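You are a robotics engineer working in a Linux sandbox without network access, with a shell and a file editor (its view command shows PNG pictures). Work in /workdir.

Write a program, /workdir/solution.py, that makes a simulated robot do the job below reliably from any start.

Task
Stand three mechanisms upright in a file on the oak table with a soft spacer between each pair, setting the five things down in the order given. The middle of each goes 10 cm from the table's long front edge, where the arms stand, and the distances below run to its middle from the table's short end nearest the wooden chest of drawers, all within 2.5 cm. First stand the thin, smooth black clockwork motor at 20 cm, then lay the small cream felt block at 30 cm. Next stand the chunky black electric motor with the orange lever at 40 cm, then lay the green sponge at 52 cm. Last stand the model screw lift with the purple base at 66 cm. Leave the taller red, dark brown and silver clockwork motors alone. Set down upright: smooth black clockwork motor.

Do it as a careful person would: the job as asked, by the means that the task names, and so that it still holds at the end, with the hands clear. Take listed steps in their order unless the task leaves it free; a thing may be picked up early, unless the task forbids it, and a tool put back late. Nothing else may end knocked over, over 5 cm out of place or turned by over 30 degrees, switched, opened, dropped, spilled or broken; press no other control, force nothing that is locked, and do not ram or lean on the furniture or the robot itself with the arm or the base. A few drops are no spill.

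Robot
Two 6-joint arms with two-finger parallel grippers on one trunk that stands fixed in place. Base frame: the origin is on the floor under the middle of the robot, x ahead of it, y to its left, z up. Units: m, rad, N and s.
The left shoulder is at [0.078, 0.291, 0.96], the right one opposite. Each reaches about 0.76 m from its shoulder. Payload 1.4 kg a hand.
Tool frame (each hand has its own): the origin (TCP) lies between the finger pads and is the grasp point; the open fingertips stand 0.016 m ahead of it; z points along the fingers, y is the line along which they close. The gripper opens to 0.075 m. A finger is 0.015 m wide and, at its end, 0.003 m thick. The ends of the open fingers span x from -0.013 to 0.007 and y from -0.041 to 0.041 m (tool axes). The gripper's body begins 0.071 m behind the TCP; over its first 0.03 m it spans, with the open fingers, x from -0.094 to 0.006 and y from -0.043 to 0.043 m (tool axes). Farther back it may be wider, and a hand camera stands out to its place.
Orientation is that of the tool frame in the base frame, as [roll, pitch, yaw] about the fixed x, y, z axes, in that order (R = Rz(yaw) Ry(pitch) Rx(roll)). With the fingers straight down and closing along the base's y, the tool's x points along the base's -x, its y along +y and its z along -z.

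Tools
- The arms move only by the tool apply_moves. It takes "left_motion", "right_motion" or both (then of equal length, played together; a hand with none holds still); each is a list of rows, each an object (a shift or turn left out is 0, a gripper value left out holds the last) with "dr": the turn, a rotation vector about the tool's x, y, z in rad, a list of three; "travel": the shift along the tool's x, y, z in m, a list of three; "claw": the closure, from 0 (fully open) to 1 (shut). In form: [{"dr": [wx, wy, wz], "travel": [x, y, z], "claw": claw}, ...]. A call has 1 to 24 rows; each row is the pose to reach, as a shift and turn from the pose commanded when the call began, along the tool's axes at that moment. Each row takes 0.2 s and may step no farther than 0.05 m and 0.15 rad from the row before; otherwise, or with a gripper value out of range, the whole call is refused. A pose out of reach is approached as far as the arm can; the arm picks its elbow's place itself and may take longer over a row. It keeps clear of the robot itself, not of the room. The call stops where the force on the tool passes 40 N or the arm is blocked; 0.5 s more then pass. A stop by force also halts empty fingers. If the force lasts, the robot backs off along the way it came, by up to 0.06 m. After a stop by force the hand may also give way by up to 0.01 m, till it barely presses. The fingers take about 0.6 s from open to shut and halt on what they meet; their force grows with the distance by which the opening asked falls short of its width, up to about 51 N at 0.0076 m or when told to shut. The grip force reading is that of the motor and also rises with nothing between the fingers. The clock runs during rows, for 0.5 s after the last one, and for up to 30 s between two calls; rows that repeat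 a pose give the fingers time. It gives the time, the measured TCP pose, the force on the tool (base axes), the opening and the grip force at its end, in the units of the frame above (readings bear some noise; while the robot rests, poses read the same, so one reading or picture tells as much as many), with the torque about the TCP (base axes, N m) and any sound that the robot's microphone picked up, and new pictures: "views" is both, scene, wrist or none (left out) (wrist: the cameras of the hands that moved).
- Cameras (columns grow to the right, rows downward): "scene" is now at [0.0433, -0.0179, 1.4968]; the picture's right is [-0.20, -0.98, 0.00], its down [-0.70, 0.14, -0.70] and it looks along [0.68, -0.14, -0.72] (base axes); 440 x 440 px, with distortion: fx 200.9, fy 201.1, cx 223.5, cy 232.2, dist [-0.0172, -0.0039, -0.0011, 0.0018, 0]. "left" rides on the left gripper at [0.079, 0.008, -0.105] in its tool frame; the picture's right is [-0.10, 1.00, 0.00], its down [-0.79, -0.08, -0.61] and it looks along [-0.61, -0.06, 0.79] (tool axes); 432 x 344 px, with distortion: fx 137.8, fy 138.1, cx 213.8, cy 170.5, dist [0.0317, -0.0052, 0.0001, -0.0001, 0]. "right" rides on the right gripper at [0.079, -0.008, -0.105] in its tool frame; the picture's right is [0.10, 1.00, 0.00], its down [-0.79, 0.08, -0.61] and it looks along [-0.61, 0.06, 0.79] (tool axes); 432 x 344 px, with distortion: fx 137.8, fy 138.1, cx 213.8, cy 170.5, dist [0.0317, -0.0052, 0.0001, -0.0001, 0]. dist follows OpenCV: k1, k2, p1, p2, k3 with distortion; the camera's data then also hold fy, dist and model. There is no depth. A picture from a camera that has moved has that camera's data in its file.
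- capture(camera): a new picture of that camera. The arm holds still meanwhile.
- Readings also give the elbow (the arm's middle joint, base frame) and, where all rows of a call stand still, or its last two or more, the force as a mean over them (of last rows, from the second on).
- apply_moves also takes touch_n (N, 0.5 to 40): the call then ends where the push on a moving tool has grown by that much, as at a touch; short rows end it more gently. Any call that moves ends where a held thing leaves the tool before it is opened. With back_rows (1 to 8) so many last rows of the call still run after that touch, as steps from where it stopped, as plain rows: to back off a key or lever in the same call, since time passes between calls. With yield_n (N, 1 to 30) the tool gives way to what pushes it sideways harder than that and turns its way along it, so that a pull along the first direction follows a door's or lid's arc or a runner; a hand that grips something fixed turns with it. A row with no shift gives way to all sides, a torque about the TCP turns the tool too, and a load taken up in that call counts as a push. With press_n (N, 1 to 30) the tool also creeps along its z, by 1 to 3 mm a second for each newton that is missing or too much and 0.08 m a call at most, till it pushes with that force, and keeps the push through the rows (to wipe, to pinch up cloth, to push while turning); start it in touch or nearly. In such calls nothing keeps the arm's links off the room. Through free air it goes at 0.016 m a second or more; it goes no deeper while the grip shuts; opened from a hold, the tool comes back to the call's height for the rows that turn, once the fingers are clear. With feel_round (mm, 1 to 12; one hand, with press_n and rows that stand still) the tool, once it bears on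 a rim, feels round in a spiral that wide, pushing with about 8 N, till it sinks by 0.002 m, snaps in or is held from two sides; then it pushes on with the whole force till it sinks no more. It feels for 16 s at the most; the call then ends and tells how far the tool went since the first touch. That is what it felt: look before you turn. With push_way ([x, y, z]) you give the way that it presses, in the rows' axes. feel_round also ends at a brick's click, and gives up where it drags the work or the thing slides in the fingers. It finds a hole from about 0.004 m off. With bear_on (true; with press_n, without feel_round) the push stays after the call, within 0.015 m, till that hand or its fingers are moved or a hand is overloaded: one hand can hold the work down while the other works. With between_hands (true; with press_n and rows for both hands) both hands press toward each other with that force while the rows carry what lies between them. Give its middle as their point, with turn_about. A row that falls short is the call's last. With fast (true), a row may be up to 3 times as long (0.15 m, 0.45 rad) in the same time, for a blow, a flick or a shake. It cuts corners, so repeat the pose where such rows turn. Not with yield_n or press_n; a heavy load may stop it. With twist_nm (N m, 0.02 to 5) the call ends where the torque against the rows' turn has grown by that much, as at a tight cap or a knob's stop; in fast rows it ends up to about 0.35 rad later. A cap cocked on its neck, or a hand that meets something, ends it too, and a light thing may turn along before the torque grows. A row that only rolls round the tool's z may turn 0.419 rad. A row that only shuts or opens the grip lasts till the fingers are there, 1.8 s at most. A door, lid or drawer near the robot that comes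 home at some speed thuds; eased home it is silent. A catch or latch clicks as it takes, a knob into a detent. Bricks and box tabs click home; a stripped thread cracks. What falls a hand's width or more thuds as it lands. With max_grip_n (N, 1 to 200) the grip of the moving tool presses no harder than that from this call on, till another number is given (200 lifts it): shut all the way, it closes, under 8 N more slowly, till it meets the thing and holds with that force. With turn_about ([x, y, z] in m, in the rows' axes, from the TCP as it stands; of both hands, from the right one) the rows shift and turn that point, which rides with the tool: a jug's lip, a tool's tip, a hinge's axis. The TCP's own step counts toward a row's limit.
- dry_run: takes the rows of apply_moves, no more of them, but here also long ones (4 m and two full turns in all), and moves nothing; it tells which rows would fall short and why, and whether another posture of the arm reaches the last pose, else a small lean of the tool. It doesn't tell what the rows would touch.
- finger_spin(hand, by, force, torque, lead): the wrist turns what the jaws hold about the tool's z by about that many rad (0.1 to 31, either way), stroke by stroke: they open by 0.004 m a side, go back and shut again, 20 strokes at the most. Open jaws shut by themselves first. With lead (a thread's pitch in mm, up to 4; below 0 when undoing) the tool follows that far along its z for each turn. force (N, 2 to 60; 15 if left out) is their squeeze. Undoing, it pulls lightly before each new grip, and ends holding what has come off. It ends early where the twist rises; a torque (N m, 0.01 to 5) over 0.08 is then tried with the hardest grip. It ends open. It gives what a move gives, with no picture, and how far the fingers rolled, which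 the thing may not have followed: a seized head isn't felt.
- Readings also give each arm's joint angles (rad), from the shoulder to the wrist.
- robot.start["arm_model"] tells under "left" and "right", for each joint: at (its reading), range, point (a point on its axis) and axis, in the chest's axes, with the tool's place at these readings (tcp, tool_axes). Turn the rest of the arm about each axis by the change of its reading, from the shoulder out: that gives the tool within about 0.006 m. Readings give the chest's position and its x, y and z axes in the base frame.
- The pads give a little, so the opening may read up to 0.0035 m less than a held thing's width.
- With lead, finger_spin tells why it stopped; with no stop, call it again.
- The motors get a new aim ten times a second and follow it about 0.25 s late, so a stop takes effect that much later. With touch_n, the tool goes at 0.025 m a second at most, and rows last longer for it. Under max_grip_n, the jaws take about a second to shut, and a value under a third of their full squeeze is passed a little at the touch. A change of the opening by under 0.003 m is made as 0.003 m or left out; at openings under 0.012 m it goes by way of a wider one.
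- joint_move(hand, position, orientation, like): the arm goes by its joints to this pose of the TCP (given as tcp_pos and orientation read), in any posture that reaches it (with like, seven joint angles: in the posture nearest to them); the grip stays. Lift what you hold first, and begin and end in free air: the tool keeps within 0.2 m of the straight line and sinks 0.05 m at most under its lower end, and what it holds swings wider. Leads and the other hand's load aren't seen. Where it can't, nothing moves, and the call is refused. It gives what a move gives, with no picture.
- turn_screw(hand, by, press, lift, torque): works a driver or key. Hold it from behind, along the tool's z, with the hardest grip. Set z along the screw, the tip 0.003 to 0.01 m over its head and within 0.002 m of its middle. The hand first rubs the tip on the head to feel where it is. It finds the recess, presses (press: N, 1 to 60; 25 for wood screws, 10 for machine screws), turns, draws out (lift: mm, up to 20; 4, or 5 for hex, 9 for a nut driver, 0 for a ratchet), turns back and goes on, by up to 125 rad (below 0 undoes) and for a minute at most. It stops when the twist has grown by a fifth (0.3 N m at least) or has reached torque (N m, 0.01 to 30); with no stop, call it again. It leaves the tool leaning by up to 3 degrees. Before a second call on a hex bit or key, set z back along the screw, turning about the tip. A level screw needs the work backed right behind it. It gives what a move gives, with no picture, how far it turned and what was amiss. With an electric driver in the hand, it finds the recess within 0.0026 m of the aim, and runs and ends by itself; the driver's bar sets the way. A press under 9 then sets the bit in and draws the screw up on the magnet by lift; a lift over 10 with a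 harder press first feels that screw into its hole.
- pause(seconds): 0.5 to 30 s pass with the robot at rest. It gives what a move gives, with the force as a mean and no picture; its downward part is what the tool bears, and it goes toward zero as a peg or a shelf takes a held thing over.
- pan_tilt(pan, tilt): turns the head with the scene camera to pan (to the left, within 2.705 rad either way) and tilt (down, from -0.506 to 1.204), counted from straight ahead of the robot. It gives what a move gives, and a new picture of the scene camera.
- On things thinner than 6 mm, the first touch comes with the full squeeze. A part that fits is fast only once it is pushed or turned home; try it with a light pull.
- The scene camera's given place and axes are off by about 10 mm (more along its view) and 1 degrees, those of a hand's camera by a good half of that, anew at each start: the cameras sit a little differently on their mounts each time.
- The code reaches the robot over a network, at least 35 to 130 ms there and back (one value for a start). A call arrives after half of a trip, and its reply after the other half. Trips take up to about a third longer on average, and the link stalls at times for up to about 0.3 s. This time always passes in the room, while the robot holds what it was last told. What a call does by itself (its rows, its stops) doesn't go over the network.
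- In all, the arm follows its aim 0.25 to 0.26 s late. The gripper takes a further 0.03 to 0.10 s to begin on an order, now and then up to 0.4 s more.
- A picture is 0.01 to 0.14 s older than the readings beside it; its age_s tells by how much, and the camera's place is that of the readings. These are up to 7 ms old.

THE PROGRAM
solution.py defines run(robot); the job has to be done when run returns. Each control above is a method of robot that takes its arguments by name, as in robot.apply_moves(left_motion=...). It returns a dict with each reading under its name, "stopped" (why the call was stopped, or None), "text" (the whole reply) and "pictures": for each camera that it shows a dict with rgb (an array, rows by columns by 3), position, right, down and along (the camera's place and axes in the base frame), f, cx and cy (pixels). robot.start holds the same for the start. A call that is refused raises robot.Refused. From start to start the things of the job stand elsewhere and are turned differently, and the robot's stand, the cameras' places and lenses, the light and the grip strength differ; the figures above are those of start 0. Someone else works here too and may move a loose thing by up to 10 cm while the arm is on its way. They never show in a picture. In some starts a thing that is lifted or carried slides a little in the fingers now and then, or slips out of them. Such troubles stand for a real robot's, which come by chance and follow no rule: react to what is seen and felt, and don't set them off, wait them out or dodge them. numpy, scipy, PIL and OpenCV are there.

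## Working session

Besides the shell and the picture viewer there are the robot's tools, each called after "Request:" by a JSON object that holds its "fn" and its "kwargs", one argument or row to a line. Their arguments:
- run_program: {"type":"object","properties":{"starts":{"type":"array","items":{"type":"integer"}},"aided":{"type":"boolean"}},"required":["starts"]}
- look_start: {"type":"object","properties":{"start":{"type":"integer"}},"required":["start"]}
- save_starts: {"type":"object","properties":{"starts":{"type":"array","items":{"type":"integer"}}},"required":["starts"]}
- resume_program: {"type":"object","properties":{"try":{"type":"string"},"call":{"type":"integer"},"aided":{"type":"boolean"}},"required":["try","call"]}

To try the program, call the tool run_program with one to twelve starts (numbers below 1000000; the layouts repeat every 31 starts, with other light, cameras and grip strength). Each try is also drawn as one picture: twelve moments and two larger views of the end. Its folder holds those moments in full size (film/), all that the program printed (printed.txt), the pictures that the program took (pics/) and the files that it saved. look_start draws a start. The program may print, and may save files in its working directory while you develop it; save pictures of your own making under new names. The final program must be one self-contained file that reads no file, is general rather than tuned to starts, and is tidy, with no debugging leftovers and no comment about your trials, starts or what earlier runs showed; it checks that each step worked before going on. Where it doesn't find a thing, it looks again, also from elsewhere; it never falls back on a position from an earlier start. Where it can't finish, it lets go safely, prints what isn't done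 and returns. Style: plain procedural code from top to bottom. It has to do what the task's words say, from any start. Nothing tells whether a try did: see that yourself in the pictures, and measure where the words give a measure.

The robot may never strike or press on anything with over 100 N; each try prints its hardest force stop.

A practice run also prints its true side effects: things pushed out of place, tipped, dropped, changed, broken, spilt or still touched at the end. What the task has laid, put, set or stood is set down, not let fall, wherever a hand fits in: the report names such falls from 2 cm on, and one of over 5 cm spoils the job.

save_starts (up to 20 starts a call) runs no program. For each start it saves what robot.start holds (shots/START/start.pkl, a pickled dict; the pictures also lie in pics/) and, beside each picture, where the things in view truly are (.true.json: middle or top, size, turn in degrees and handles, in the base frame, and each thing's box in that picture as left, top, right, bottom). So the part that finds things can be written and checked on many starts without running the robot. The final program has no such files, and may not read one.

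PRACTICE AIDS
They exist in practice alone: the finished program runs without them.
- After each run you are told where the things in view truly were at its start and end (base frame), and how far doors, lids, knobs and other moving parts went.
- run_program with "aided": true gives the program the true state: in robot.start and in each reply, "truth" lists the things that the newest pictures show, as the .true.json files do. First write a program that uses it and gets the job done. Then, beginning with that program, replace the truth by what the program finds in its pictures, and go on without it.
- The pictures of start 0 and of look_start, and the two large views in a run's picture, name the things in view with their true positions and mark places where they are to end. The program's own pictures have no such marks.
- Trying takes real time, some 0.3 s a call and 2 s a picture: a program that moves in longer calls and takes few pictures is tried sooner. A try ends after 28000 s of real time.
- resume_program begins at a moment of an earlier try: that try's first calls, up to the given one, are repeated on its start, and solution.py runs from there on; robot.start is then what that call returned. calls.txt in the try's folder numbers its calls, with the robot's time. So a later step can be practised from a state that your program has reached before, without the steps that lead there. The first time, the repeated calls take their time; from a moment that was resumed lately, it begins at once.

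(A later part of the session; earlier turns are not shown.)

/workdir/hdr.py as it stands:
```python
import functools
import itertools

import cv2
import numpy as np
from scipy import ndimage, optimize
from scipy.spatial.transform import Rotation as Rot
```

```bash
cd /workdir && cat parts/c_find.py parts/d_plan.py
```

```text
# ---------------------------------------------------------------- finding the things

def placed(parts, pose):
    """Points of a thing's own frame in the base frame, with the thing standing at pose (x, y, yaw)."""
    return np.asarray(parts) @ turn_z(pose[2]).T + [pose[0], pose[1], TABLE_Z]


def shape_of(name, key="shape"):
    return np.array([box(*b) for b in THINGS[name][key]])


def likeness(cam, table, colour):
    """Per pixel, from -1 to 1, how much it looks like the colour rather than like the table."""
    depth, along = np.meshgrid(np.linspace(0.02, 0.55, 40), np.linspace(0.02, 1.0, 60))
    uv = project(cam, on_table(table, depth, along))
    uv = uv[sample(cam["free"], uv) > 0.5]
    tones = np.stack([sample(cam["rgb"][..., i], uv) for i in range(3)], -1).reshape(-1, 3)
    top = np.percentile(tones, 60, axis=0) if len(tones) > 20 else np.array([230.0, 180.0, 110.0])
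    r, g, b = cv2.split(cam["rgb"] + 4)
    level = r / max(top[0], 1.85 * top[2])
    magenta = (r + b) / (2 * g)
    if colour == "green":
        tests = [(0.86 - magenta) / 0.06, (g / r - 0.93) / 0.06, (level - 0.08) / 0.04]
    elif colour == "purple":
        tests = [(magenta - 1.08) / 0.06, (b / g - 0.95) / 0.08, (level - 0.16) / 0.06]
    elif colour == "black":
        tests = [np.maximum((0.57 - level) / 0.13, np.minimum((b / g - 0.81) / 0.06, (0.82 - r / top[0]) / 0.1)),
                 np.maximum(0.3 + (0.53 - level) / 0.35, (b / g - 0.62) / 0.2).clip(0.2)]
    else:
        size = 2 * int(cam["f"][0] * 0.06 / max(cam["p"][2] - TABLE_Z, 0.1)) + 1
        around = np.maximum(cv2.medianBlur(cam["rgb"][..., 2].astype(np.uint8), size) + 4.0, 0.85 * top[2])
        felt = np.minimum(1.25 * top[2] + 0.5 * around, 259)
        around = np.minimum(around, felt - 24)
        lit = np.minimum((b - (around + felt) / 2) / (felt - around) * 4, (b / g - 0.73) / 0.05)
        shaded = np.min([(b / r - top[2] / top[0] - 0.19) / 0.07, (level - 0.25) / 0.06, (1 - r / top[0]) / 0.05], axis=0)
        tests = [np.maximum(lit, shaded), (0.1 - np.abs(magenta - 0.97)) / 0.04]
    return np.clip(np.min(tests, axis=0), -1, 1).astype(np.float32)


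def fit_thing(cam, like, name, guess, spread):
    """The pose near the guess at which the thing's outline covers the most of its colour.

    Also returns how well it matches there (up to 1) and how much of the outline is in sight."""
    shape, holes = shape_of(name), shape_of(name, "holes")
    uv = project(cam, placed(shape, guess)).reshape(-1, 2)
    extent = min(np.ptp(uv, axis=0).max(), 300)
    limit = cam["grey"].shape[::-1]
    low = np.clip(uv.min(axis=0) - 0.6 * extent, 0, limit).astype(int)
    high = np.clip(uv.max(axis=0) + 0.6 * extent, 0, limit).astype(int)
    if (high - low).min() < 8:
        return np.array(guess, float), 0.0, 0.0
    window, zoom = (*low, *high), int(np.clip(160 // extent, 1, 5))
    crop = cv2.resize(like[low[1]:high[1], low[0]:high[0]], None, fx=zoom, fy=zoom, interpolation=cv2.INTER_LINEAR)

    def outline(pose):
        mask = silhouette(cam, placed(shape, pose), window, zoom)
        return mask & ~silhouette(cam, placed(holes, pose), window, zoom) if len(holes) else mask

    def cost(v):
        mask = outline(guess + v * spread)
        return -cv2.mean(crop, mask)[0] * cv2.countNonZero(mask) + 0.001 * area * (v @ v)

    v, area = np.zeros(3), cv2.countNonZero(outline(guess))
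    for size in (1.0, -0.5, 0.25):
        v = optimize.minimize(cost, v, method="Nelder-Mead", options=dict(
            initial_simplex=v + size * np.vstack([np.zeros(3), np.eye(3)]), xatol=0.03, fatol=np.inf)).x
    pose = guess + v * spread
    whole = silhouette(cam, placed(shape, pose), window, zoom)
    gap, width = (np.ones((2 * int(n * zoom) + 1,) * 2, np.uint8) for n in (1, 1.5 + 0.08 * extent))
    ring = cv2.dilate(whole, width) > cv2.dilate(whole, gap)
    inside = crop[outline(pose) > 0]
    match = inside.sum() / max(np.count_nonzero(inside), 1) - np.maximum(crop[ring], 0).sum() / max(ring.sum(), 1)
    if THINGS[name]["colour"] == "cream":     # glare is as bright as felt, but has no shaded side
        grey = cv2.resize(cam["grey"][low[1]:high[1], low[0]:high[0]], None, fx=zoom, fy=zoom)
        side = silhouette(cam, placed(shape_of(name, "solid"), pose), window, zoom) > whole
        if side.sum() > 0.1 * whole.sum() > 0:
            match *= np.clip((0.95 - np.percentile(grey[side], 35) / np.median(grey[whole > 0])) / 0.12, 0, 1)
    return pose, match, np.count_nonzero(inside) / max(inside.size, 1)


def candidates(cam, like, name, table, expected, count):
    """The best places for a thing on the part of the table within reach, as (merit, match, pose)."""
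    depth, along = np.meshgrid(np.arange(0.03, 0.56, 0.008), np.arange(0.03, 1.0, 0.008))
    places = on_table(table, depth.ravel(), along.ravel())
    corners = shape_of(name).reshape(-1, 3)
    spans = zip(corners.min(axis=0), corners.max(axis=0), (7, 5, 2))
    points = box(*(np.linspace(low, high, 2 * n + 1)[1::2] for low, high, n in spans))
    score = sample(like, project(cam, places[:, None] + points @ turn_z(table[2]).T)).mean(axis=1)
    score -= 0.3 * np.linalg.norm(places[:, :2] - expected[:2], axis=1)
    found = []
    for _ in range(count):
        place = places[score.argmax(), :2]
        score[np.linalg.norm(places[:, :2] - place, axis=1) < 0.055] = -np.inf
        fits = [fit_thing(cam, like, name, np.r_[place, table[2] + yaw], np.array([0.008, 0.008, 0.2]))
                for yaw in np.radians([0, 45, -45, 90])]
        pose, match, shown = max(fits, key=lambda fit: fit[1])
        pose[2] = (pose[2] - expected[2] + np.pi / 2) % np.pi - np.pi / 2 + expected[2] if name != "screw lift" else pose[2]
        if name.endswith("motor"):     # its ends look alike from afar: it is taken to face the way it did
            pose, match, shown = fit_thing(cam, like, name, pose, np.array([0.008, 0.004, 0.05]))
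        match *= min(1.0, shown / 0.7)
        found.append((match - 0.5 * np.linalg.norm(pose[:2] - expected[:2]), match, pose))
    return sorted(found, key=lambda entry: -entry[0])


def covered(cam, name, pose):
    """1 where a thing shows in the picture."""
    return cv2.dilate(silhouette(cam, placed(shape_of(name, "solid"), pose)), np.ones((3, 3), np.uint8))


def find_things(cam, table, expected):
    """The poses of the things that a picture shows. Of look-alikes, the one nearer the expected place wins."""
    top = [on_table(table, d, a) for d in np.linspace(0, 0.7, 8) for a in np.linspace(0, 1.2, 13)]
    free = cam["free"] * silhouette(cam, [top])
    poses = {}
    for names, count in ((["screw lift"], 2), (["scale"], 1), (["sponge"], 2),
                         (["clockwork motor", "electric motor"], 3), (["felt block"], 6)):
        like = likeness(cam, table, THINGS[names[0]]["colour"]) * free
        options = itertools.product(*(candidates(cam, like, name, table, expected[name], count) for name in names))
        apart = [o for o in options if len(o) == 1 or np.linalg.norm(o[0][2][:2] - o[1][2][:2]) > 0.04]
        for name, (_, match, pose) in zip(names, max(apart, key=lambda o: sum(e[0] for e in o), default=())):
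            DBG[name] = match
            if match > 0.28:
                poses[name] = pose
                free = free * (1 - covered(cam, name, pose))
    return poses
# ---------------------------------------------------------------- planning

def tool_axes(yaw, tilt):
    """The tool's axes with the fingers pointing down, tilted forward, and the hand turned about the vertical."""
    return Rot.from_euler("ZY", [yaw, -tilt]).as_matrix() @ np.diag([-1.0, 1.0, -1.0])


def hand_pose(stance):
    """The tool's pose for a stance: the pads' x, y and z, the hand's yaw and its tilt."""
    R = tool_axes(stance[3], stance[4])
    return stance[:3] - R @ PAD, R


def as_read(job, hand, stance):
    """What the hand's readings say when it truly is in this stance."""
    p, R = hand_pose(stance)
    error = job["error"][hand]
    return p - error[:3], Rot.from_rotvec(-error[3:]).as_matrix() @ R


def strain(job, hand, stance):
    """0 where the arm reaches the stance with ease, 1 at the limit of its joints, inf beyond."""
    arm = job["arms"][hand]
    p, R = as_read(job, hand, stance)
    p = p - job["chest"]
    points, axes, zero = (np.array(arm[key], float) for key in ("point", "axis", "at"))
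    low, high = np.array(arm["range"]).T
    q = np.array([np.arctan2(p[1] - points[0, 1], p[0] - points[0, 0]), 0.5, 0, 1.5, 0.6, 1.57, 0])
    for _ in range(20):
        turn, shift, joints = np.eye(3), np.zeros(3), []
        for point, axis, angle in zip(points, axes, q - zero):
            joints.append((turn @ point + shift, turn @ axis))
            own = cv2.Rodrigues(axis * angle)[0]
            shift, turn = shift + turn @ (point - own @ point), turn @ own
        tcp = turn @ arm["tcp"] + shift
        miss = np.r_[p - tcp, 0.3 * cv2.Rodrigues(R @ arm["tool_axes"] @ turn.T)[0].ravel()]
        if np.linalg.norm(miss) < 0.001:
            spare = np.minimum(q - low, high - q)[high > low].min()
            return max(0.0, 1 - spare / 0.2, 1 - (q[3] - 0.25) / 0.6)
        centres, ways = np.array(joints).transpose(1, 0, 2)
        slope = np.vstack([np.cross(ways, tcp - centres).T, 0.3 * ways.T]) * (high > low)
        step = slope.T @ np.linalg.solve(slope @ slope.T + 1e-4 * np.eye(6), miss)
        q = np.clip(q + step * min(1, 0.5 / np.abs(step).max()), low, high)
    return np.inf


def surface(parts):
    """Points on the faces of convex parts with eight corners each."""
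    points = []
    for corners in np.reshape(parts, (-1, 2, 2, 2, 3)):
        lengths = [np.linalg.norm(np.diff(corners, axis=i), axis=-1).max() for i in range(3)]
        grid = box(*(np.linspace(0, 1, int(length / (0.005 + 0.15 * min(lengths))) + 2) for length in lengths))
        grid = grid[((grid == 0) | (grid == 1)).any(axis=1)]
        points.append(np.einsum("ia,ib,ic,abcd->id", *(np.c_[1 - w, w] for w in grid.T), corners, optimize=True))
    return np.vstack(points)


@functools.cache
def hand_surface(opening):
    return surface(hand_parts(opening))


@functools.cache
def thing_surface(name):
    return surface(shape_of(name, "solid"))


def clearance(points, poses):
    """The least distance, up to 0.03, from points to the things at these poses; negative inside one."""
    least = 0.03
    for name, pose in poses.items():
        low, high = np.array(THINGS[name]["solid"]).transpose(2, 0, 1)
        local = (points - [pose[0], pose[1], TABLE_Z]) @ turn_z(pose[2])
        local = local[((local > low.min(axis=0) - least) & (local < high.max(axis=0) + least)).all(axis=1)]
        if len(local):
            out = np.maximum(low - local[:, None], local[:, None] - high)
            least = min(least, (np.linalg.norm(np.maximum(out, 0), axis=2) + np.minimum(out.max(axis=2), 0)).min())
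    return least


def hand_room(stances, opening, poses):
    """The clearance of the hand in these stances from the things, and of its camera from the table."""
    room = 0.03
    for p, R in map(hand_pose, stances):
        points = hand_surface(round(opening, 3))
        lowest = (points[points[:, 2] < -0.08] @ R[2]).min() + p[2]
        room = min(room, clearance(points @ R.T + p, poses), lowest - TABLE_Z)
    return room


def stance_at(grip, pose):
    """The stance of a hand that has this grip on a thing standing at the pose."""
    return np.r_[placed(grip["pad"], pose), (pose[2] + grip["turn"] + np.pi) % (2 * np.pi) - np.pi, grip["tilt"]]


def stood_off(name, stance, share=1.0):
    """The stance from which the hand comes in: from above, or for the lift from in front of its frame."""
    if name == "screw lift":
        return stance + share * np.r_[turn_z(stance[3]) @ [-0.06, 0, 0.012], 0, np.radians(52) - stance[4]]
    height = max(b[2][1] for b in THINGS[name]["solid"])
    return stance + share * np.array([0, 0, 2 * (height - THINGS[name]["tips"] + 0.01), 0, 0])


def overhead(hand, stance):
    """A stance above this one, in easy reach, at the height at which the hand travels over everything."""
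    shoulder = np.array([SHOULDER[0], HANDS[hand] * SHOULDER[1]])
    out = stance[:2] - shoulder
    return np.r_[shoulder + out * min(1, 0.48 / np.linalg.norm(out)), TRAVEL_Z, stance[3], min(stance[4], np.radians(45))]


def way_in(name, stance):
    return [stood_off(name, stance, share) for share in (0, 0.25, 0.55, 1)]


def risen(stance):
    return stance + [0, 0, 0.04, 0, 0]


def arm_cost(job, hand, name, stance, opening, poses):
    """The cost of the arm's strain at a stance, and of its way there from overhead."""
    off = stood_off(name, stance)
    top = overhead(hand, off)
    cost = 0.0
    for place in (stance, risen(off), top):
        cost = max(cost, 6 * strain(job, hand, place))
        if cost == np.inf:
            return cost
    return cost + lack(hand_room(np.linspace(risen(off), top, 5)[:-1], opening, poses))


def lack(room):
    """The cost of having only so much clearance."""
    return 1000 * max(0.014 - room, 0) + 3000 * max(0.005 - room, 0)


def grips_for(name, pose, others):
    """The ways of taking a thing, as (cost, grip), the cheapest first."""
    thing, options = THINGS[name], []
    for (x, y, turn, width), tilt in itertools.product(thing["grips"], np.radians(thing["tilts"])):
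        height = thing["tips"] + 0.011 * np.sin(tilt) + 0.012 * np.cos(tilt)
        grip = dict(pad=np.array([x, y, height]), turn=np.radians(turn), tilt=tilt, width=width)
        stance = stance_at(grip, pose)
        if abs(stance[3]) > np.radians(110):
            continue
        skew = abs((turn + 45) % 90 - 45)
        cost = (0.2 * skew + 150 * abs(x - thing["grips"][0][0]) + 1.5 * abs(stance[3]) + 60 * width
                + 2 * abs(tilt - np.radians(max(25, thing["tilts"][0]))))
        for gap in (0.007,) if name == "screw lift" else (0.014, 0.0075):
            opening = min(width + 2 * gap, 0.075)
            room = hand_room(way_in(name, stance), opening, others)
            own = hand_room(way_in(name, stance)[:3], opening, {name: pose})
            options.append((cost + lack(room) + lack(own + 0.008) + 300 * (0.014 - gap), dict(grip, opening=opening)))
            if room > 0.014 or opening == width + 0.015:
                break
    return sorted(options, key=lambda option: option[0])


def load_room(name, grip, pose, height, others):
    """The clearance of a thing that is carried at this height, and of the hand that holds it."""
    stance = stance_at(grip, pose) + [0, 0, height, 0, 0]
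    return min(clearance(placed(thing_surface(name), pose) + [0, 0, height], others),
               hand_room([stance], grip["width"], others))


def landing(job, hand, name, grip, goal, others):
    """The best pose to set the thing down in, near the goal and square to the table, as (cost, pose)."""
    options = []
    for yaw, dx, dy in itertools.product((0, 12, -12, 25, -25, 40, -40), (0, 0.009, -0.009), (0, 0.009, -0.009)):
        square = np.round(grip["turn"] / (np.pi / 2)) * np.pi / 2
        pose = np.r_[goal[:2] + [dx, dy], job["table"][2] + np.radians(yaw) - square]
        options.append((0.15 * abs(yaw) + 400 * np.hypot(dx, dy), pose))
    best = (np.inf, None)
    for cost, pose in sorted(options, key=lambda option: option[0]):
        if cost >= best[0]:
            break
        stance = stance_at(grip, pose)
        cost += lack(min(hand_room(way_in(name, stance), grip["opening"], others),
                         load_room(name, grip, pose, 0, others) + 0.006))
        if cost < best[0]:
            cost += arm_cost(job, hand, name, stance, grip["opening"], dict(others, **{name: pose}))
            best = min(best, (cost, pose), key=lambda option: option[0])
    return best


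def route(job, hand, name, grip, start, end, others):
    """The lowest clear way to carry a thing, as (cost, height, poses on the way)."""
    end = np.r_[end[:2], start[2] + stance_at(grip, end)[3] - stance_at(grip, start)[3]]
    tightest = min(load_room(name, grip, pose, 0.012, others) for pose in (start, end))
    corners = [None] + [np.array([x, y, yaw]) for yaw in (start[2], end[2]) for x, y in (
        (start[0], end[1]), (end[0], start[1]), (start[0] + 0.03, end[1]), (start[0] - 0.03, start[1]))]
    options = [(150 * (height - 0.012) + (corner is not None), height, corner)
               for height in (0.012, 0.03, 0.042, 0.055, 0.085, 0.16) for corner in corners]
    best = (np.inf, None, None)
    for cost, height, corner in sorted(options, key=lambda option: option[0]):
        if cost >= best[0]:
            break
        stops = [start, end] if corner is None else [start, corner, end]
        room = 0.03
        for a, b in zip(stops, stops[1:]):
            for pose in np.linspace(a, b, int((np.linalg.norm((b - a)[:2]) + 0.1 * abs(b[2] - a[2])) / 0.015) + 2):
                room = min(room, load_room(name, grip, pose, height, others)) if room > 0 else room
        cost += lack(room) - lack(tightest) if room > min(0, tightest - 0.001) else np.inf
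        if cost < best[0] and all(strain(job, hand, stance_at(grip, p) + [0, 0, height, 0, 0]) < 2 for p in stops):
            best = (cost, height, stops[1:])
    return best


def plan_transfer(job, name, goal):
    """The best hand, grip and way to bring a thing to the goal, or None."""
    pose = job["poses"][name]
    others = {other: p for other, p in job["poses"].items() if other != name}
    best, tried = dict(cost=60), 0
    for grip_cost, grip in grips_for(name, pose, others):
        if grip_cost >= best["cost"] or tried > (25 if "hand" in best else 80):
            break
        for hand in sorted(HANDS, key=lambda h: -HANDS[h] * pose[1]):
            cost = grip_cost + arm_cost(job, hand, name, stance_at(grip, pose), grip["opening"], job["poses"])
            if cost < best["cost"]:
                tried += 1
                extra, end = landing(job, hand, name, grip, goal, others)
                cost += extra
            if cost < best["cost"]:
                extra, height, stops = route(job, hand, name, grip, pose, end, others)
                if cost + extra < best["cost"]:
                    best = dict(cost=cost + extra, hand=hand, grip=grip, height=height, stops=stops)
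    return best if "hand" in best else None
```

```bash
cd /workdir && cat parts/e_move.py parts/f_job.py devtail.py build.py rep.py
```

```text
# ---------------------------------------------------------------- moving and looking

def reading(job, hand):
    reply = job["reply"]
    return np.array(reply[hand + "_tcp_pos"]), Rot.from_euler("xyz", reply[hand + "_orientation"]).as_matrix()


def play(job, hand, rows, **options):
    """Runs rows with one hand. False where they were stopped; the hand's aim is then where it stands."""
    job["reply"] = job["robot"].apply_moves(**{hand + "_motion": rows}, **options)
    if job["reply"]["stopped"] or np.linalg.norm(reading(job, hand)[0] - job["aim"][hand][0]) > 0.035:
        job["aim"][hand], job["trim"][hand] = reading(job, hand), np.zeros(3)
        return False
    return True


def move(job, hand, p, R, step):
    """Takes the hand's aim along a straight line, easing in and out."""
    from_p, from_R = job["aim"][hand]
    shift, turn = (p - from_p) @ from_R, Rot.from_matrix(from_R.T @ R).as_rotvec()
    count = int(np.clip(np.ceil(max(np.linalg.norm(shift), np.linalg.norm(turn) / 3) / step), 1, 23))
    shares = np.minimum(np.arange(1, count + 2) / count, 1)
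    shares = shares * shares * (3 - 2 * shares)
    job["aim"][hand] = (p, R)
    return play(job, hand, [dict(travel=(shift * s).tolist(), dr=(turn * s).tolist()) for s in shares])


def steer(job, hand, stance, step=0.02, trims=0):
    """Brings the hand to a stance, then trims its aim by what the soft joints leave over. False where held up."""
    p, R = as_read(job, hand, stance)
    job["stance"][hand] = stance
    while move(job, hand, p + job["trim"][hand], R, step):
        miss = p - reading(job, hand)[0]
        if trims == 0 or np.linalg.norm(miss * [1, 1.5, 0.8]) < 0.002:
            return np.linalg.norm(miss) < 0.025
        job["trim"][hand] = job["trim"][hand] + np.clip(0.8 * miss, -0.008, 0.008)
        trims -= 1
    return False


def travel(job, hand, stance):
    """Swings the empty hand to a stance at travelling height."""
    p, R = as_read(job, hand, stance)
    job["trim"][hand], job["stance"][hand] = np.zeros(3), stance
    try:
        job["reply"] = job["robot"].joint_move(hand=hand, position=p.tolist(), like=job["reply"][hand + "_joint angles"],
                                               orientation=Rot.from_matrix(R).as_euler("xyz").tolist())
    except job["robot"].Refused:
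        return move(job, hand, p, R, 0.03)
    job["aim"][hand] = reading(job, hand) if job["reply"]["stopped"] else (p, R)
    return not job["reply"]["stopped"]


def set_fingers(job, hand, opening, squeeze=200):
    """Opens or shuts the fingers and returns the width at which they then stand."""
    claw = float(np.clip(1 - opening / FULL_OPENING, 0, 1))
    play(job, hand, [dict(claw=claw)] * 3, max_grip_n=squeeze)
    return job["reply"][hand + "_grip_width"]


def hand_view(job, hand):
    """A picture of a hand's camera at its true place. It also renews what is known of the hand's error."""
    play(job, hand, [{}], views="wrist")
    p, R = reading(job, hand)
    cam = camera_of(job["reply"]["pictures"][hand])
    opening = job["reply"][hand + "_grip_width"]
    if job["mount"][hand] is None and opening > FULL_OPENING - 0.001:
        job["mount"][hand] = fit_hand_mount(cam, p, R)
    if job["mount"][hand] is not None:
        cam.update(p=p + R @ job["mount"][hand][0], R=job["mount"][hand][1] @ R.T)
    free = 1.0 - cv2.dilate(silhouette(cam, hand_parts(opening)[:-3] @ R.T + p), np.ones((5, 5), np.uint8))
    cam["free"] = free
    for name, pose in job["poses"].items():
        cam["free"] = cam["free"] * (1 - covered(shifted(cam, job["error"][hand], p), name, pose))
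    error, count = fit_hand_view(cam, p, job["table"], job["error"][hand], 3 if job["known"][hand] else 8)
    DBG["line"] = (error, count)
    if count >= (50 if job["known"][hand] else 80):
        job["error"][hand], job["known"][hand] = error, True
    return dict(shifted(cam, job["error"][hand], p), free=free)


def refit(job, cam, name):
    """A thing's pose in a close view, or None where it no longer stands where it was."""
    pose = job["poses"][name]
    like = likeness(cam, job["table"], THINGS[name]["colour"]) * cam["free"]
    own = covered(cam, name, pose)
    for other, place in job["poses"].items():
        nearer = np.linalg.norm(place[:2] - cam["p"][:2]) < np.linalg.norm(pose[:2] - cam["p"][:2])
        if other != name:
            like[covered(cam, other, place) > (0 if nearer else own)] = 0
    found, match, shown = fit_thing(cam, like.astype(np.float32), name, pose, np.array([0.006, 0.006, 0.06]))
    DBG["fit"] = (found - pose, match, shown)
    if match < 0.35 or np.linalg.norm((found - pose)[:2]) > 0.028 or abs(found[2] - pose[2]) > 0.25:
        return None
    return found


def calibrate(job):
    """Parks the arms, then finds the table and how the head's camera and the hands truly lie."""
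    robot = job["robot"]
    for hand in HANDS:
        p, R = reading(job, hand)
        move(job, hand, np.r_[p[:2], max(p[2], TRAVEL_Z)], R, 0.03)
        travel(job, hand, PARKED[hand])
    for aside in (0.0, 0.12, -0.12):
        cams = [camera_of(robot.pan_tilt(pan=pan + aside, tilt=tilt)["pictures"]["scene"]) for pan, tilt in HEAD_VIEWS]
        fit = fit_table(cams) or fit_table(cams[1:])
        if fit:
            job["head_error"], job["table"] = fit
            break
    else:
        return False
    for hand, side in HANDS.items():
        for y, tilt in ((0.2, 0.35), (0.1, 0.55), (0.3, 0.15)):
            if not job["known"][hand] or job["mount"][hand] is None:
                travel(job, hand, np.array([job["table"][0] + 0.1, side * y, TRAVEL_Z, 0, tilt]))
                hand_view(job, hand)
        travel(job, hand, PARKED[hand])
    return True


def survey(job):
    """Finds the things with the head's camera, and missing ones from elsewhere. Returns those still missing."""
    expected = {name: np.r_[goal_of(job, name), job["table"][2]] for name, _ in FILE}
    expected["scale"] = job["table"]
    expected.update(job["poses"])
    job["poses"] = {}
    for view in HEAD_VIEWS + tuple(HANDS):
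        if view in HANDS:
            travel(job, view, np.array([job["table"][0] + 0.08, HANDS[view] * 0.15, TRAVEL_Z, 0, 0.35]))
            cam = hand_view(job, view)
            travel(job, view, PARKED[view])
        else:
            picture = job["robot"].pan_tilt(pan=view[0], tilt=view[1])["pictures"]["scene"]
            cam = remounted(camera_of(picture), job["head_error"])
            cam["free"] = np.ones_like(cam["grey"])
        job["poses"] = {**find_things(cam, job["table"], expected), **job["poses"]}
        missing = [name for name, _ in FILE if name not in job["poses"]]
        if not missing:
            break
    for name, close in job["seen_close"].items():      # a hand's camera tells the depth better
        if name in job["poses"] and (np.abs(job["poses"][name] - close)[:2] < [0.02, 0.012]).all():
            job["poses"][name][0] = close[0]
    return missing


def goal_of(job, name):
    return on_table(job["table"], FILE_DEPTH, dict(FILE)[name])[:2]
# ---------------------------------------------------------------- the job

def holds(job, hand, grip):
    return job["reply"][hand + "_grip_width"] > grip["held"] - max(0.005, 0.25 * grip["held"])


def take(job, name, hand, grip):
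    """Closes in on a thing by sight and grips it. False where it has moved or the grip isn't right."""
    stance = stance_at(grip, job["poses"][name])
    off = stood_off(name, stance)
    if not travel(job, hand, overhead(hand, off)):
        return False
    set_fingers(job, hand, grip["opening"])
    if not steer(job, hand, risen(off), 0.03):
        return False
    for share in (1.0, 0.55, 0.0):
        if not steer(job, hand, stood_off(name, stance, share), 0.008, 2):
            return False
        if share == 0 and name != "screw lift":
            break
        pose = refit(job, hand_view(job, hand), name)
        if pose is None:
            return False
        if share == 1.0 and abs(pose[1] - job["poses"][name][1]) < 0.012:
            job["error"][hand][1] -= pose[1] - job["poses"][name][1]    # the planks don't show an error along them
            pose[1] = job["poses"][name][1]
        job["poses"][name] = job["seen_close"][name] = pose
        stance = stance_at(grip, pose)
        if share < 1.0 and not steer(job, hand, stood_off(name, stance, share), 0.008, 3 if share else 1):
            return False
    p, R = reading(job, hand)
    pad = (p + job["error"][hand][:3] + R @ PAD - [pose[0], pose[1], TABLE_Z]) @ turn_z(pose[2])
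    across = turn_z(grip["turn"])[:, 1]
    grip["pad"] = pad - across * ((pad - grip["pad"]) @ across)
    grip["held"] = set_fingers(job, hand, 0.0, THINGS[name]["squeeze"])
    return -(0.03 if name == "sponge" else 0.006) < grip["held"] - grip["width"] < 0.006


def carry(job, name, hand, grip, height, stops):
    """Lifts the gripped thing and carries it to just above the last stop. False where it is lost."""
    legs = [(job["poses"][name], height, 0.006, 2)] + [(pose, height, 0.012, 0) for pose in stops]
    for pose, above, step, trims in legs + [(stops[-1], 0.01, 0.008, 2)]:
        if not steer(job, hand, stance_at(grip, pose) + [0, 0, above, 0, 0], step, trims) or not holds(job, hand, grip):
            return False
        job["poses"][name] = pose.copy()
    return True


def lower(job, hand, height):
    """Lets the hand sink in small steps till the table takes the load, with its pads at about this height."""
    p, R = as_read(job, hand, np.r_[job["stance"][hand][:2], height, job["stance"][hand][3:]])
    heights = [reading(job, hand)[0][2]]
    while len(heights) < 80:
        stride = 0.003 if heights[-1] - p[2] < 0.03 else 0.008
        drift = np.clip(p - reading(job, hand)[0], -0.004, 0.004)
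        job["trim"][hand] = job["trim"][hand] + np.r_[0.5 * drift[:2], -stride]
        steer(job, hand, job["stance"][hand])
        heights.append(reading(job, hand)[0][2])
        wait = 3 if heights[-1] - p[2] < 0.006 else 7
        if heights[-1] < p[2] - 0.009 or (len(heights) > wait and heights[-1 - wait] - heights[-1] < 0.001 * wait):
            break
    job["trim"][hand] = job["trim"][hand] + [0, 0, 0.005]
    steer(job, hand, job["stance"][hand])


def let_go(job, name, hand, grip):
    """Sets down what the hand still holds, opens it and draws it back to where it came in from."""
    if "held" in grip and job["reply"][hand + "_grip_width"] > 0.003:
        lower(job, hand, TABLE_Z + grip["pad"][2])
    if "held" in grip:
        set_fingers(job, hand, grip["opening"])
    p, R = reading(job, hand)
    stance = np.r_[p + job["error"][hand][:3] + R @ PAD, job["stance"][hand][3:]]
    job["trim"][hand] = job["aim"][hand][0] - as_read(job, hand, stance)[0]
    steer(job, hand, stood_off(name, stance), 0.008, 1)


def transfer(job, name, plan):
    """Carries out a plan and parks the hand. True where the thing was set down at the plan's end."""
    hand, grip = plan["hand"], dict(plan["grip"])
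    done = take(job, name, hand, grip) and carry(job, name, hand, grip, plan["height"], plan["stops"])
    job["seen_close"].pop(name, None)
    let_go(job, name, hand, grip)
    if done:
        pose = refit(job, hand_view(job, hand), name)
        if pose is not None:
            job["poses"][name] = job["seen_close"][name] = pose
    off = job["stance"][hand]
    steer(job, hand, risen(off), 0.02)
    steer(job, hand, overhead(hand, off), 0.03)
    set_fingers(job, hand, FULL_OPENING)
    travel(job, hand, PARKED[hand])
    return done


def arrange(job):
    """Sets the things down one after the other. Returns why it couldn't go on, or None."""
    if not calibrate(job):
        return "the table's edges weren't found"
    tries = {name: 0 for name, _ in FILE}
    while True:
        missing = survey(job)
        if missing:
            return "can't see the " + " or the ".join(missing)
        for index, (name, _) in enumerate(FILE[:job["done"]]):
            if np.linalg.norm(job["poses"][name][:2] - goal_of(job, name)) > 0.8 * TOLERANCE:
                job["done"] = min(job["done"], index)
        if job["done"] == len(FILE):
            return None
        name = FILE[job["done"]][0]
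        tries[name] += 1
        if tries[name] > 6:
            return "the " + name + " wouldn't go to its place"
        plan = plan_transfer(job, name, goal_of(job, name))
        if plan is None:
            return "there is no clear way to move the " + name
        if transfer(job, name, plan):
            job["done"] += 1


def run(robot):
    start = robot.start
    job = dict(robot=robot, reply=start, arms=start["arm_model"], chest=np.array(start["chest position"]),
               poses={}, seen_close={}, stance={}, done=0,
               error={hand: np.zeros(6) for hand in HANDS}, trim={hand: np.zeros(3) for hand in HANDS},
               mount=dict.fromkeys(HANDS), known=dict.fromkeys(HANDS, False))
    job["aim"] = {hand: reading(job, hand) for hand in HANDS}
    problem = arrange(job)
    if problem:
        print("Not done:", ", ".join(name for name, _ in FILE[job["done"]:]), "-", problem)
    else:
        print("All five things are in their places.")


# ======== dev logging (not in the final file)
import pickle, time, traceback
DBG = {}; LOG = []; _f = open('out.txt', 'w'); _J = {}
np.set_printoptions(precision=3, suppress=True, linewidth=200)
def P(*a): print(*a, file=_f, flush=True)
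def mm(v): return '[' + ' '.join(f'{1000*x:.0f}' for x in v) + ']'
def dg(v): return '[' + ' '.join(f'{57.3*x:.1f}' for x in v) + ']'
class Proxy:
    def __init__(s, r): s._r = r; s.n = 0; s.truth = {}
    def __getattr__(s, k):
        v = getattr(s._r, k)
        if k in ('apply_moves', 'joint_move', 'pan_tilt', 'capture', 'pause'):
            def f(**kw):
                s.n += 1
                try: r = v(**kw)
                except s._r.Refused as e: P('  REFUSED', k, e); raise
                for t in r.get('truth', []): s.truth[t['name']] = t
                if r.get('stopped'): P('  STOPPED', s.n, r['stopped'])
                for l in r['text'].split('\n'):
                    if any(w in l for w in ('sound', 'short', 'heard')): P('  TEXT', s.n, l[:200])
                return r
            return f
        return v
def wrap(name, after):
    g = globals()[name]
    def f(*a, **k):
        t = time.process_time(); r = g(*a, **k); after(r, time.process_time() - t, *a, **k); return r
    globals()[name] = f
def _steer(r, t, job, hand, stance, step=0, trims=0):
    p, R = reading(job, hand); q, Q = as_read(job, hand, stance); e = job['reply']
    P(f"   s{job['robot'].n} {mm(stance[:3])} miss{mm(p-q)} trim{mm(job['trim'][hand])} rot{dg(Rot.from_matrix(R@Q.T).as_rotvec())} F{np.round(e[hand+'_contact_force']).astype(int)} w{e[hand+'_grip_width']*1000:.1f}", '' if r else 'FAIL')
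def _view(r, t, job, hand):
    e, n = DBG['line']; P(f"  view{len(LOG)} c{job['robot'].n} {hand} err{mm(e[:3])}{dg(e[3:])} n{n}", '' if job['mount'][hand] else 'NOMOUNT')
    c = dict(r, rgb=r['rgb'].astype('u1'), free=r['free'].astype('u1')); del c['grey']
    LOG.append(dict(cam=c, hand=hand, poses={k: v.copy() for k, v in job['poses'].items()}, table=job['table'], read=reading(job, hand), error=job['error'][hand].copy(), n=n, opening=job['reply'][hand+'_grip_width']))
def _refit(r, t, job, cam, name):
    d, m, s = DBG['fit']; LOG[-1].update(name=name, found=job['poses'][name] + d); P(f"  refit {name} d{mm(d[:2])}{dg(d[2:])} match {m:.2f} shown {s:.2f}", 'LOST' if r is None else '')
def _survey(r, t, job):
    P(f"survey c{job['robot'].n} t{job['reply']['time_s']:.0f}", ' '.join(f"{k[:5]}{mm(v[:2]-job['table'][:2])}{57.3*v[2]:.0f}/{DBG[k]:.2f}" for k, v in job['poses'].items()), r or '')
def _plan(r, t, job, name, goal):
    if r is None: P('plan', name, 'NONE'); return
    g = r['grip']; P(f"plan {name} {t:.0f}s cost {r['cost']:.0f} {r['hand']} pad{mm(g['pad'])} turn/tilt{dg([g['turn'], g['tilt']])} open{g['opening']*1000:.0f} h{r['height']*1000:.0f} stops", [(mm(s[:2]-job['table'][:2]), round(57.3*s[2])) for s in r['stops']])
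def _take(r, t, job, name, hand, grip): P(f" take c{job['robot'].n} {name} {r} held {grip.get('held')} pad{mm(grip['pad'])}")
def _carry(r, t, job, name, hand, *a): P(f" carry c{job['robot'].n} {r} w {job['reply'][hand+'_grip_width']}")
for _n, _a in dict(steer=_steer, hand_view=_view, refit=_refit, survey=_survey, plan_transfer=_plan, take=_take, carry=_carry).items(): wrap(_n, _a)
wrap('calibrate', lambda r, t, job: P('calibrated', r, mm(job['table']) if r else ''))
_run = run
def run(robot):
    try: _run(Proxy(robot))
    except Exception: P(traceback.format_exc()); print('CRASH')
    finally: pickle.dump(LOG, open('log.pkl', 'wb'))
import glob,sys,re
s=open('hdr.py').read()+''.join(('\n\n' if i else '')+open(f).read() for i,f in enumerate(sorted(glob.glob('parts/*.py'))))
if 'final' in sys.argv: s=re.sub(r'(?m)^ *DBG\[.*\n','',s)
else: s+=open('devtail.py').read()+(open(sys.argv[1]).read() if len(sys.argv)>1 else '')
open('solution.py','w').write(s); compile(s,'solution.py','exec'); print(len(s.split('\n')),'lines')
# rep.py runprefix [pattern] : short log
import sys,glob,re
for d in sorted(glob.glob(f'runs/{sys.argv[1]}*')):
    print('##',d)
    for l in open(d+'/out.txt'):
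        if re.search(sys.argv[2] if len(sys.argv)>2 else r'^plan|FAIL|LOST|False|STOP|REFUS|TEXT|NOMOUNT|Error|line \d',l): print(l.rstrip()[:170])
```

```bash
cd /workdir && python build.py && ls runs
```

```text
1032 lines
002_start1
004_start6
005_start0
005_start1
005_start10
005_start13
005_start14
005_start2
005_start22
005_start28
005_start3
005_start4
005_start5
005_start9
006_start6
007_start4
008_start4
008_start6
```

Request:
{"fn": "run_program", "kwargs": {
  "starts": [4,6]
}}

```text
start 4: the program ran to its end; ended at 339 s after 242 calls; force stops 0; side effects: none; picture: runs/009_start4/film.png
truly, at the start (base frame, m): smooth black clockwork motor middle [0.493, -0.161, 0.798], turned 0.0 degrees; table front top [0.46, 0.6, 0.76], turned -90.0 degrees; hard felt polishing block middle [0.459, 0.04, 0.771], turned -64.0 degrees; electric motor middle [0.519, 0.154, 0.792], turned 0.0 degrees; sponge middle [0.601, 0.043, 0.776]; model screw lift middle [0.617, 0.314, 0.831], turned -90.0 degrees; electric motor shaft middle [0.491, 0.141, 0.792], turned to 0.0 degrees (shut 0.0, open 360.0); smooth black clockwork motor drive shaft middle [0.512, -0.162, 0.83], turned to 0.0 degrees (shut 0.0, open 360.0); lift screw crank middle [0.654, 0.3, 0.878], turned to -0.0 degrees (shut 0.0, open 2160.0); lift platform middle [0.63, 0.314, 0.781], slid to -0.0 (shut 0.0, open 0.049)
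truly, at the end (base frame, m): smooth black clockwork motor middle [0.442, -0.198, 0.798], turned 5.0 degrees; table front top [0.46, 0.6, 0.76], turned -90.0 degrees; hard felt polishing block middle [0.437, -0.1, 0.771], turned -1.0 degrees; electric motor middle [0.519, 0.138, 0.792], turned -2.0 degrees; sponge middle [0.601, 0.043, 0.776]; model screw lift middle [0.617, 0.314, 0.831], turned -90.0 degrees
truly, parts that move: electric motor shaft turns from 0 (shut) to 360 (open) degrees: 0 at the start, 0 to 0 on the way, 0 at the end; smooth black clockwork motor drive shaft turns from 0 (shut) to 360 (open) degrees: 0 at the start, 0 to 0 on the way, 0 at the end; lift screw crank turns from 0 (shut) to 2160 (open) degrees: -0 at the start, -0 to -0 on the way, -0 at the end; lift platform slides from 0 (shut) to 49 (open) mm: -0 at the start, -0 to -0 on the way, -0 at the end; kitchen scale tare button slides from 0 (shut) to 2 (open) mm: -0 at the start, -0 to -0 on the way, -0 at the end; electric motor reversing lever turns from 0 (shut) to 28 (open) degrees: 0 at the start, 0 to 0 on the way, 0 at the end
Not done: electric motor, sponge, screw lift - the electric motor wouldn't go to its place

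start 6: the program ran to its end; ended at 343 s after 245 calls; force stops 0; side effects: none; picture: runs/009_start6/film.png
truly, at the start (base frame, m): smooth black clockwork motor middle [0.491, -0.179, 0.798], turned 0.0 degrees; table front top [0.41, 0.6, 0.76], turned -90.0 degrees; hard felt polishing block middle [0.53, 0.0, 0.771], turned 0.0 degrees; electric motor middle [0.483, 0.067, 0.792], turned 0.0 degrees; sponge middle [0.547, -0.078, 0.776]; model screw lift middle [0.454, 0.277, 0.831], turned -90.0 degrees; electric motor shaft middle [0.455, 0.054, 0.792], turned to 0.0 degrees (shut 0.0, open 360.0); lift platform middle [0.467, 0.277, 0.781], slid to -0.0 (shut 0.0, open 0.049); smooth black clockwork motor drive shaft middle [0.51, -0.179, 0.83], turned to 0.0 degrees (shut 0.0, open 360.0)
truly, at the end (base frame, m): smooth black clockwork motor middle [0.391, -0.198, 0.798], turned 0.0 degrees; table front top [0.41, 0.6, 0.76], turned -90.0 degrees; hard felt polishing block middle [0.389, -0.1, 0.771], turned -89.0 degrees; electric motor middle [0.483, 0.052, 0.792], turned -2.0 degrees; sponge middle [0.547, -0.078, 0.776]; model screw lift middle [0.454, 0.277, 0.831], turned -90.0 degrees
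truly, parts that move: electric motor shaft turns from 0 (shut) to 360 (open) degrees: 0 at the start, 0 to 0 on the way, 0 at the end; lift platform slides from 0 (shut) to 49 (open) mm: -0 at the start, -0 to -0 on the way, -0 at the end; smooth black clockwork motor drive shaft turns from 0 (shut) to 360 (open) degrees: 0 at the start, 0 to 0 on the way, 0 at the end; lift screw crank turns from 0 (shut) to 2160 (open) degrees: -0 at the start, -0 to -0 on the way, -0 at the end; kitchen scale tare button slides from 0 (shut) to 2 (open) mm: -0 at the start, -0 to -0 on the way, -0 at the end; electric motor reversing lever turns from 0 (shut) to 28 (open) degrees: 0 at the start, 0 to 0 on the way, 0 at the end; speed knob turns from 0 (shut) to 270 (open) degrees: 0 at the start, 0 to 0 on the way, 0 at the end; outer terminal nut turns from 0 (shut) to 360 (open) degrees: -0 at the start, -0 to -0 on the way, -0 at the end
Not done: electric motor, sponge, screw lift - the electric motor wouldn't go to its place
```

```bash
cd /workdir && python rep.py 009 '^plan|FAIL|LOST|False|STOP|REFUS|TEXT|NOMOUNT|Error|line \d|take|survey' ; awk '/^plan electric/{c++} c==1' runs/009_start4/out.txt | head -60
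```

```text
## runs/009_start4
survey c14 t19 screw[288 715]-0/0.59 scale[393 114]0/0.89 spong[270 443]0/0.87 clock[165 239]-0/0.59 elect[191 554]-0/0.66 felt [128 439]-64/0.80
plan clockwork motor 0s cost 1 right pad[-12 0 60] turn/tilt[0.0 25.0] open49 h12 stops [('[100 200]', 0)]
 take c30 clockwork motor True held 0.0234 pad[-14 0 58]
   s42 [416 -200 828] miss[5 2 9] trim[0 0 0] rot[2.7 -4.7 0.1] F[-2  2 15] w23.4 FAIL
   s47 [395 -211 886] miss[1 -2 -8] trim[0 0 0] rot[-2.4 5.8 0.2] F[ 0  0 -3] w49.5 FAIL
survey c53 t71 screw[287 715]-1/0.59 scale[393 114]0/0.89 spong[274 443]-0/0.90 clock[109 203]5/0.72 elect[191 555]0/0.66 felt [128 439]-62/0.78
plan felt block 1s cost 4 left pad[0 0 21] turn/tilt[0.0 35.0] open68 h12 stops [('[100 300]', 0)]
 take c67 felt block True held 0.0393 pad[1 0 22]
survey c91 t127 screw[288 715]-0/0.61 scale[393 114]0/0.89 spong[273 443]-1/0.90 clock[109 202]5/0.72 elect[191 555]0/0.66 felt [109 301]-4/0.65
plan electric motor 0s cost 2 left pad[-8 0 56] turn/tilt[0.0 25.0] open63 h12 stops [('[100 400]', 0)]
 take c102 electric motor False held 0.048 pad[-6 0 57]
survey c114 t160 screw[288 715]-0/0.61 scale[393 114]0/0.89 spong[273 443]-1/0.89 clock[109 202]5/0.72 elect[191 552]-0/0.64 felt [109 301]-4/0.65
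plan electric motor 0s cost 2 left pad[-8 0 56] turn/tilt[0.0 25.0] open63 h12 stops [('[100 400]', 0)]
 take c125 electric motor False held 0.048 pad[-8 0 58]
survey c137 t193 screw[288 715]-0/0.60 scale[393 114]0/0.89 spong[273 443]0/0.89 clock[109 202]5/0.72 elect[191 549]-0/0.63 felt [109 300]-4/0.62
plan electric motor 0s cost 2 left pad[-8 0 56] turn/tilt[0.0 25.0] open63 h12 stops [('[100 400]', 0)]
 take c153 electric motor False held 0.048 pad[-9 0 55]
survey c165 t231 screw[288 716]-0/0.59 scale[393 114]0/0.89 spong[273 443]-1/0.90 clock[109 202]5/0.71 elect[191 547]-0/0.64 felt [109 301]-1/0.65
plan electric motor 0s cost 2 left pad[-8 0 56] turn/tilt[0.0 25.0] open63 h12 stops [('[100 400]', 0)]
 take c181 electric motor False held 0.048 pad[-8 0 56]
survey c193 t269 screw[288 715]-0/0.59 scale[393 114]0/0.89 spong[273 443]0/0.90 clock[109 202]5/0.72 elect[192 544]-1/0.62 felt [109 301]-4/0.64
plan electric motor 0s cost 3 left pad[-8 0 56] turn/tilt[0.0 25.0] open63 h12 stops [('[100 544]', -1), ('[100 400]', 0)]
 take c206 electric motor False held 0.048 pad[-7 0 56]
survey c218 t304 screw[288 715]-0/0.60 scale[393 114]0/0.89 spong[273 443]0/0.90 clock[109 202]5/0.72 elect[192 542]-2/0.63 felt [109 301]-4/0.65
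plan electric motor 0s cost 3 left pad[-8 0 56] turn/tilt[0.0 25.0] open63 h12 stops [('[100 542]', -2), ('[100 400]', 0)]
 take c230 electric motor False held 0.048 pad[-8 0 55]
survey c242 t338 screw[288 715]-0/0.60 scale[393 114]0/0.89 spong[273 443]0/0.90 clock[109 202]5/0.72 elect[191 540]-1/0.65 felt [109 300]-4/0.63
## runs/009_start6
survey c14 t19 screw[173 679]-2/0.59 scale[392 115]0/0.84 spong[266 323]-1/0.82 clock[214 221]-1/0.60 elect[205 468]-1/0.67 felt [250 400]-0/0.78
plan clockwork motor 0s cost 1 right pad[-12 0 60] turn/tilt[0.0 25.0] open49 h12 stops [('[100 200]', 0)]
 take c27 clockwork motor True held 0.0235 pad[-11 0 61]
survey c51 t69 screw[173 678]-0/0.58 scale[394 115]-0/0.87 spong[266 323]-0/0.84 clock[110 202]-0/0.61 elect[205 468]-1/0.66 felt [250 400]0/0.78
plan felt block 2s cost 13 right pad[0 0 21] turn/tilt[90.0 45.0] open75 h55 stops [('[100 300]', -90)]
 take c68 felt block True held 0.0596 pad[-0 -0 25]
survey c87 t125 screw[173 679]-0/0.58 scale[394 115]0/0.87 spong[266 322]-1/0.84 clock[110 201]-0/0.61 elect[204 468]-0/0.64 felt [113 300]-91/0.61
plan electric motor 0s cost 2 left pad[-8 0 56] turn/tilt[0.0 30.0] open63 h12 stops [('[100 400]', 0)]
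 take c102 electric motor False held 0.0481 pad[-8 0 56]
survey c114 t162 screw[173 678]-0/0.58 scale[394 115]-0/0.87 spong[266 323]-0/0.84 clock[110 202]-0/0.60 elect[204 466]-1/0.63 felt [113 300]-91/0.61
plan electric motor 0s cost 2 left pad[-8 0 56] turn/tilt[0.0 30.0] open63 h12 stops [('[100 400]', 0)]
 take c128 electric motor False held 0.0481 pad[-8 0 55]
survey c140 t198 screw[173 679]-0/0.57 scale[394 115]0/0.87 spong[266 323]-1/0.83 clock[110 201]-0/0.61 elect[205 464]-1/0.62 felt [113 300]-91/0.62
plan electric motor 0s cost 2 left pad[-8 0 56] turn/tilt[0.0 30.0] open63 h12 stops [('[100 400]', 0)]
 take c153 electric motor False held 0.0481 pad[-8 0 55]
survey c165 t233 screw[172 678]-0/0.58 scale[394 115]-0/0.87 spong[266 322]-1/0.83 clock[110 202]-0/0.60 elect[205 461]-0/0.61 felt [113 300]-91/0.62
plan electric motor 0s cost 2 left pad[-8 0 56] turn/tilt[0.0 30.0] open63 h12 stops [('[100 400]', 0)]
 take c178 electric motor False held 0.0478 pad[-9 0 54]
survey c190 t268 screw[173 679]-0/0.57 scale[394 115]-0/0.87 spong[266 323]-1/0.83 clock[110 202]-1/0.61 elect[205 458]-1/0.60 felt [113 300]-91/0.61
plan electric motor 0s cost 2 left pad[-8 0 56] turn/tilt[0.0 30.0] open63 h12 stops [('[100 400]', 0)]
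 take c205 electric motor False held 0.0481 pad[-8 0 56]
survey c217 t304 screw[173 679]-2/0.58 scale[394 115]-0/0.87 spong[266 322]-1/0.83 clock[110 202]-0/0.60 elect[204 455]-2/0.60 felt [113 300]-91/0.62
plan electric motor 0s cost 2 left pad[-8 0 56] turn/tilt[0.0 30.0] open63 h12 stops [('[100 400]', 0)]
 take c233 electric motor False held 0.0478 pad[-8 0 57]
survey c245 t342 screw[173 678]-0/0.58 scale[393 115]1/0.86 spong[266 322]-1/0.83 clock[110 202]-0/0.60 elect[204 453]-2/0.63 felt [113 300]-91/0.60
plan electric motor 0s cost 2 left pad[-8 0 56] turn/tilt[0.0 25.0] open63 h12 stops [('[100 400]', 0)]
   s94 [514 154 924] miss[-3 -2 -4] trim[0 0 0] rot[0.1 0.9 -0.3] F[ 9 -5  2] w63.0 
   s96 [514 154 884] miss[-0 -1 0] trim[-0 3 -6] rot[-0.3 -0.4 -0.2] F[1 0 2] w63.0 
  view8 c97 left err[1 8 -6][0.3 2.8 3.7] n122 
  refit electric motor d[2 5][-1.0] match 0.79 shown 1.00 
   s98 [516 155 853] miss[-1 -0 -1] trim[-0 3 -6] rot[-0.4 -0.3 -0.0] F[-4  1  0] w63.0 
  view9 c99 left err[1 3 -5][0.3 2.8 3.6] n121 
  refit electric motor d[-0 0][1.0] match 0.80 shown 1.00 
   s100 [515 155 853] miss[1 0 -1] trim[-0 3 -6] rot[-0.4 -0.6 -0.6] F[ 1 -1  3] w63.0 
   s101 [515 155 816] miss[1 0 1] trim[-0 3 -6] rot[-0.4 -0.9 -0.5] F[1 1 2] w63.0 
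 take c102 electric motor False held 0.048 pad[-6 0 57]
   s103 [515 155 816] miss[1 1 -1] trim[-1 2 -9] rot[-0.1 -0.5 -0.3] F[1 0 3] w48.0 
   s104 [515 155 816] miss[1 1 -1] trim[-1 1 -12] rot[-0.1 -0.5 -0.3] F[ 0 -1  5] w48.0 
   s105 [515 155 816] miss[1 1 -1] trim[-1 1 -15] rot[-0.1 -0.5 -0.3] F[1 0 6] w48.0 
   s106 [515 155 816] miss[1 1 -1] trim[-1 1 -10] rot[-0.1 -0.5 -0.3] F[ 0 -1  4] w48.0 
   s109 [517 154 882] miss[-0 0 -5] trim[2 -1 -1] rot[0.0 0.2 0.0] F[-2  1  0] w63.0 
   s110 [517 154 922] miss[0 0 -10] trim[2 -1 -1] rot[0.2 1.0 -0.0] F[ 0  0 -2] w63.0 
   s111 [517 154 1010] miss[1 -1 4] trim[2 -1 -1] rot[-0.5 -1.0 0.1] F[-5  3 -3] w63.0 
survey c114 t160 screw[288 715]-0/0.61 scale[393 114]0/0.89 spong[273 443]-1/0.89 clock[109 202]5/0.72 elect[191 552]-0/0.64 felt [109 301]-4/0.65 
```

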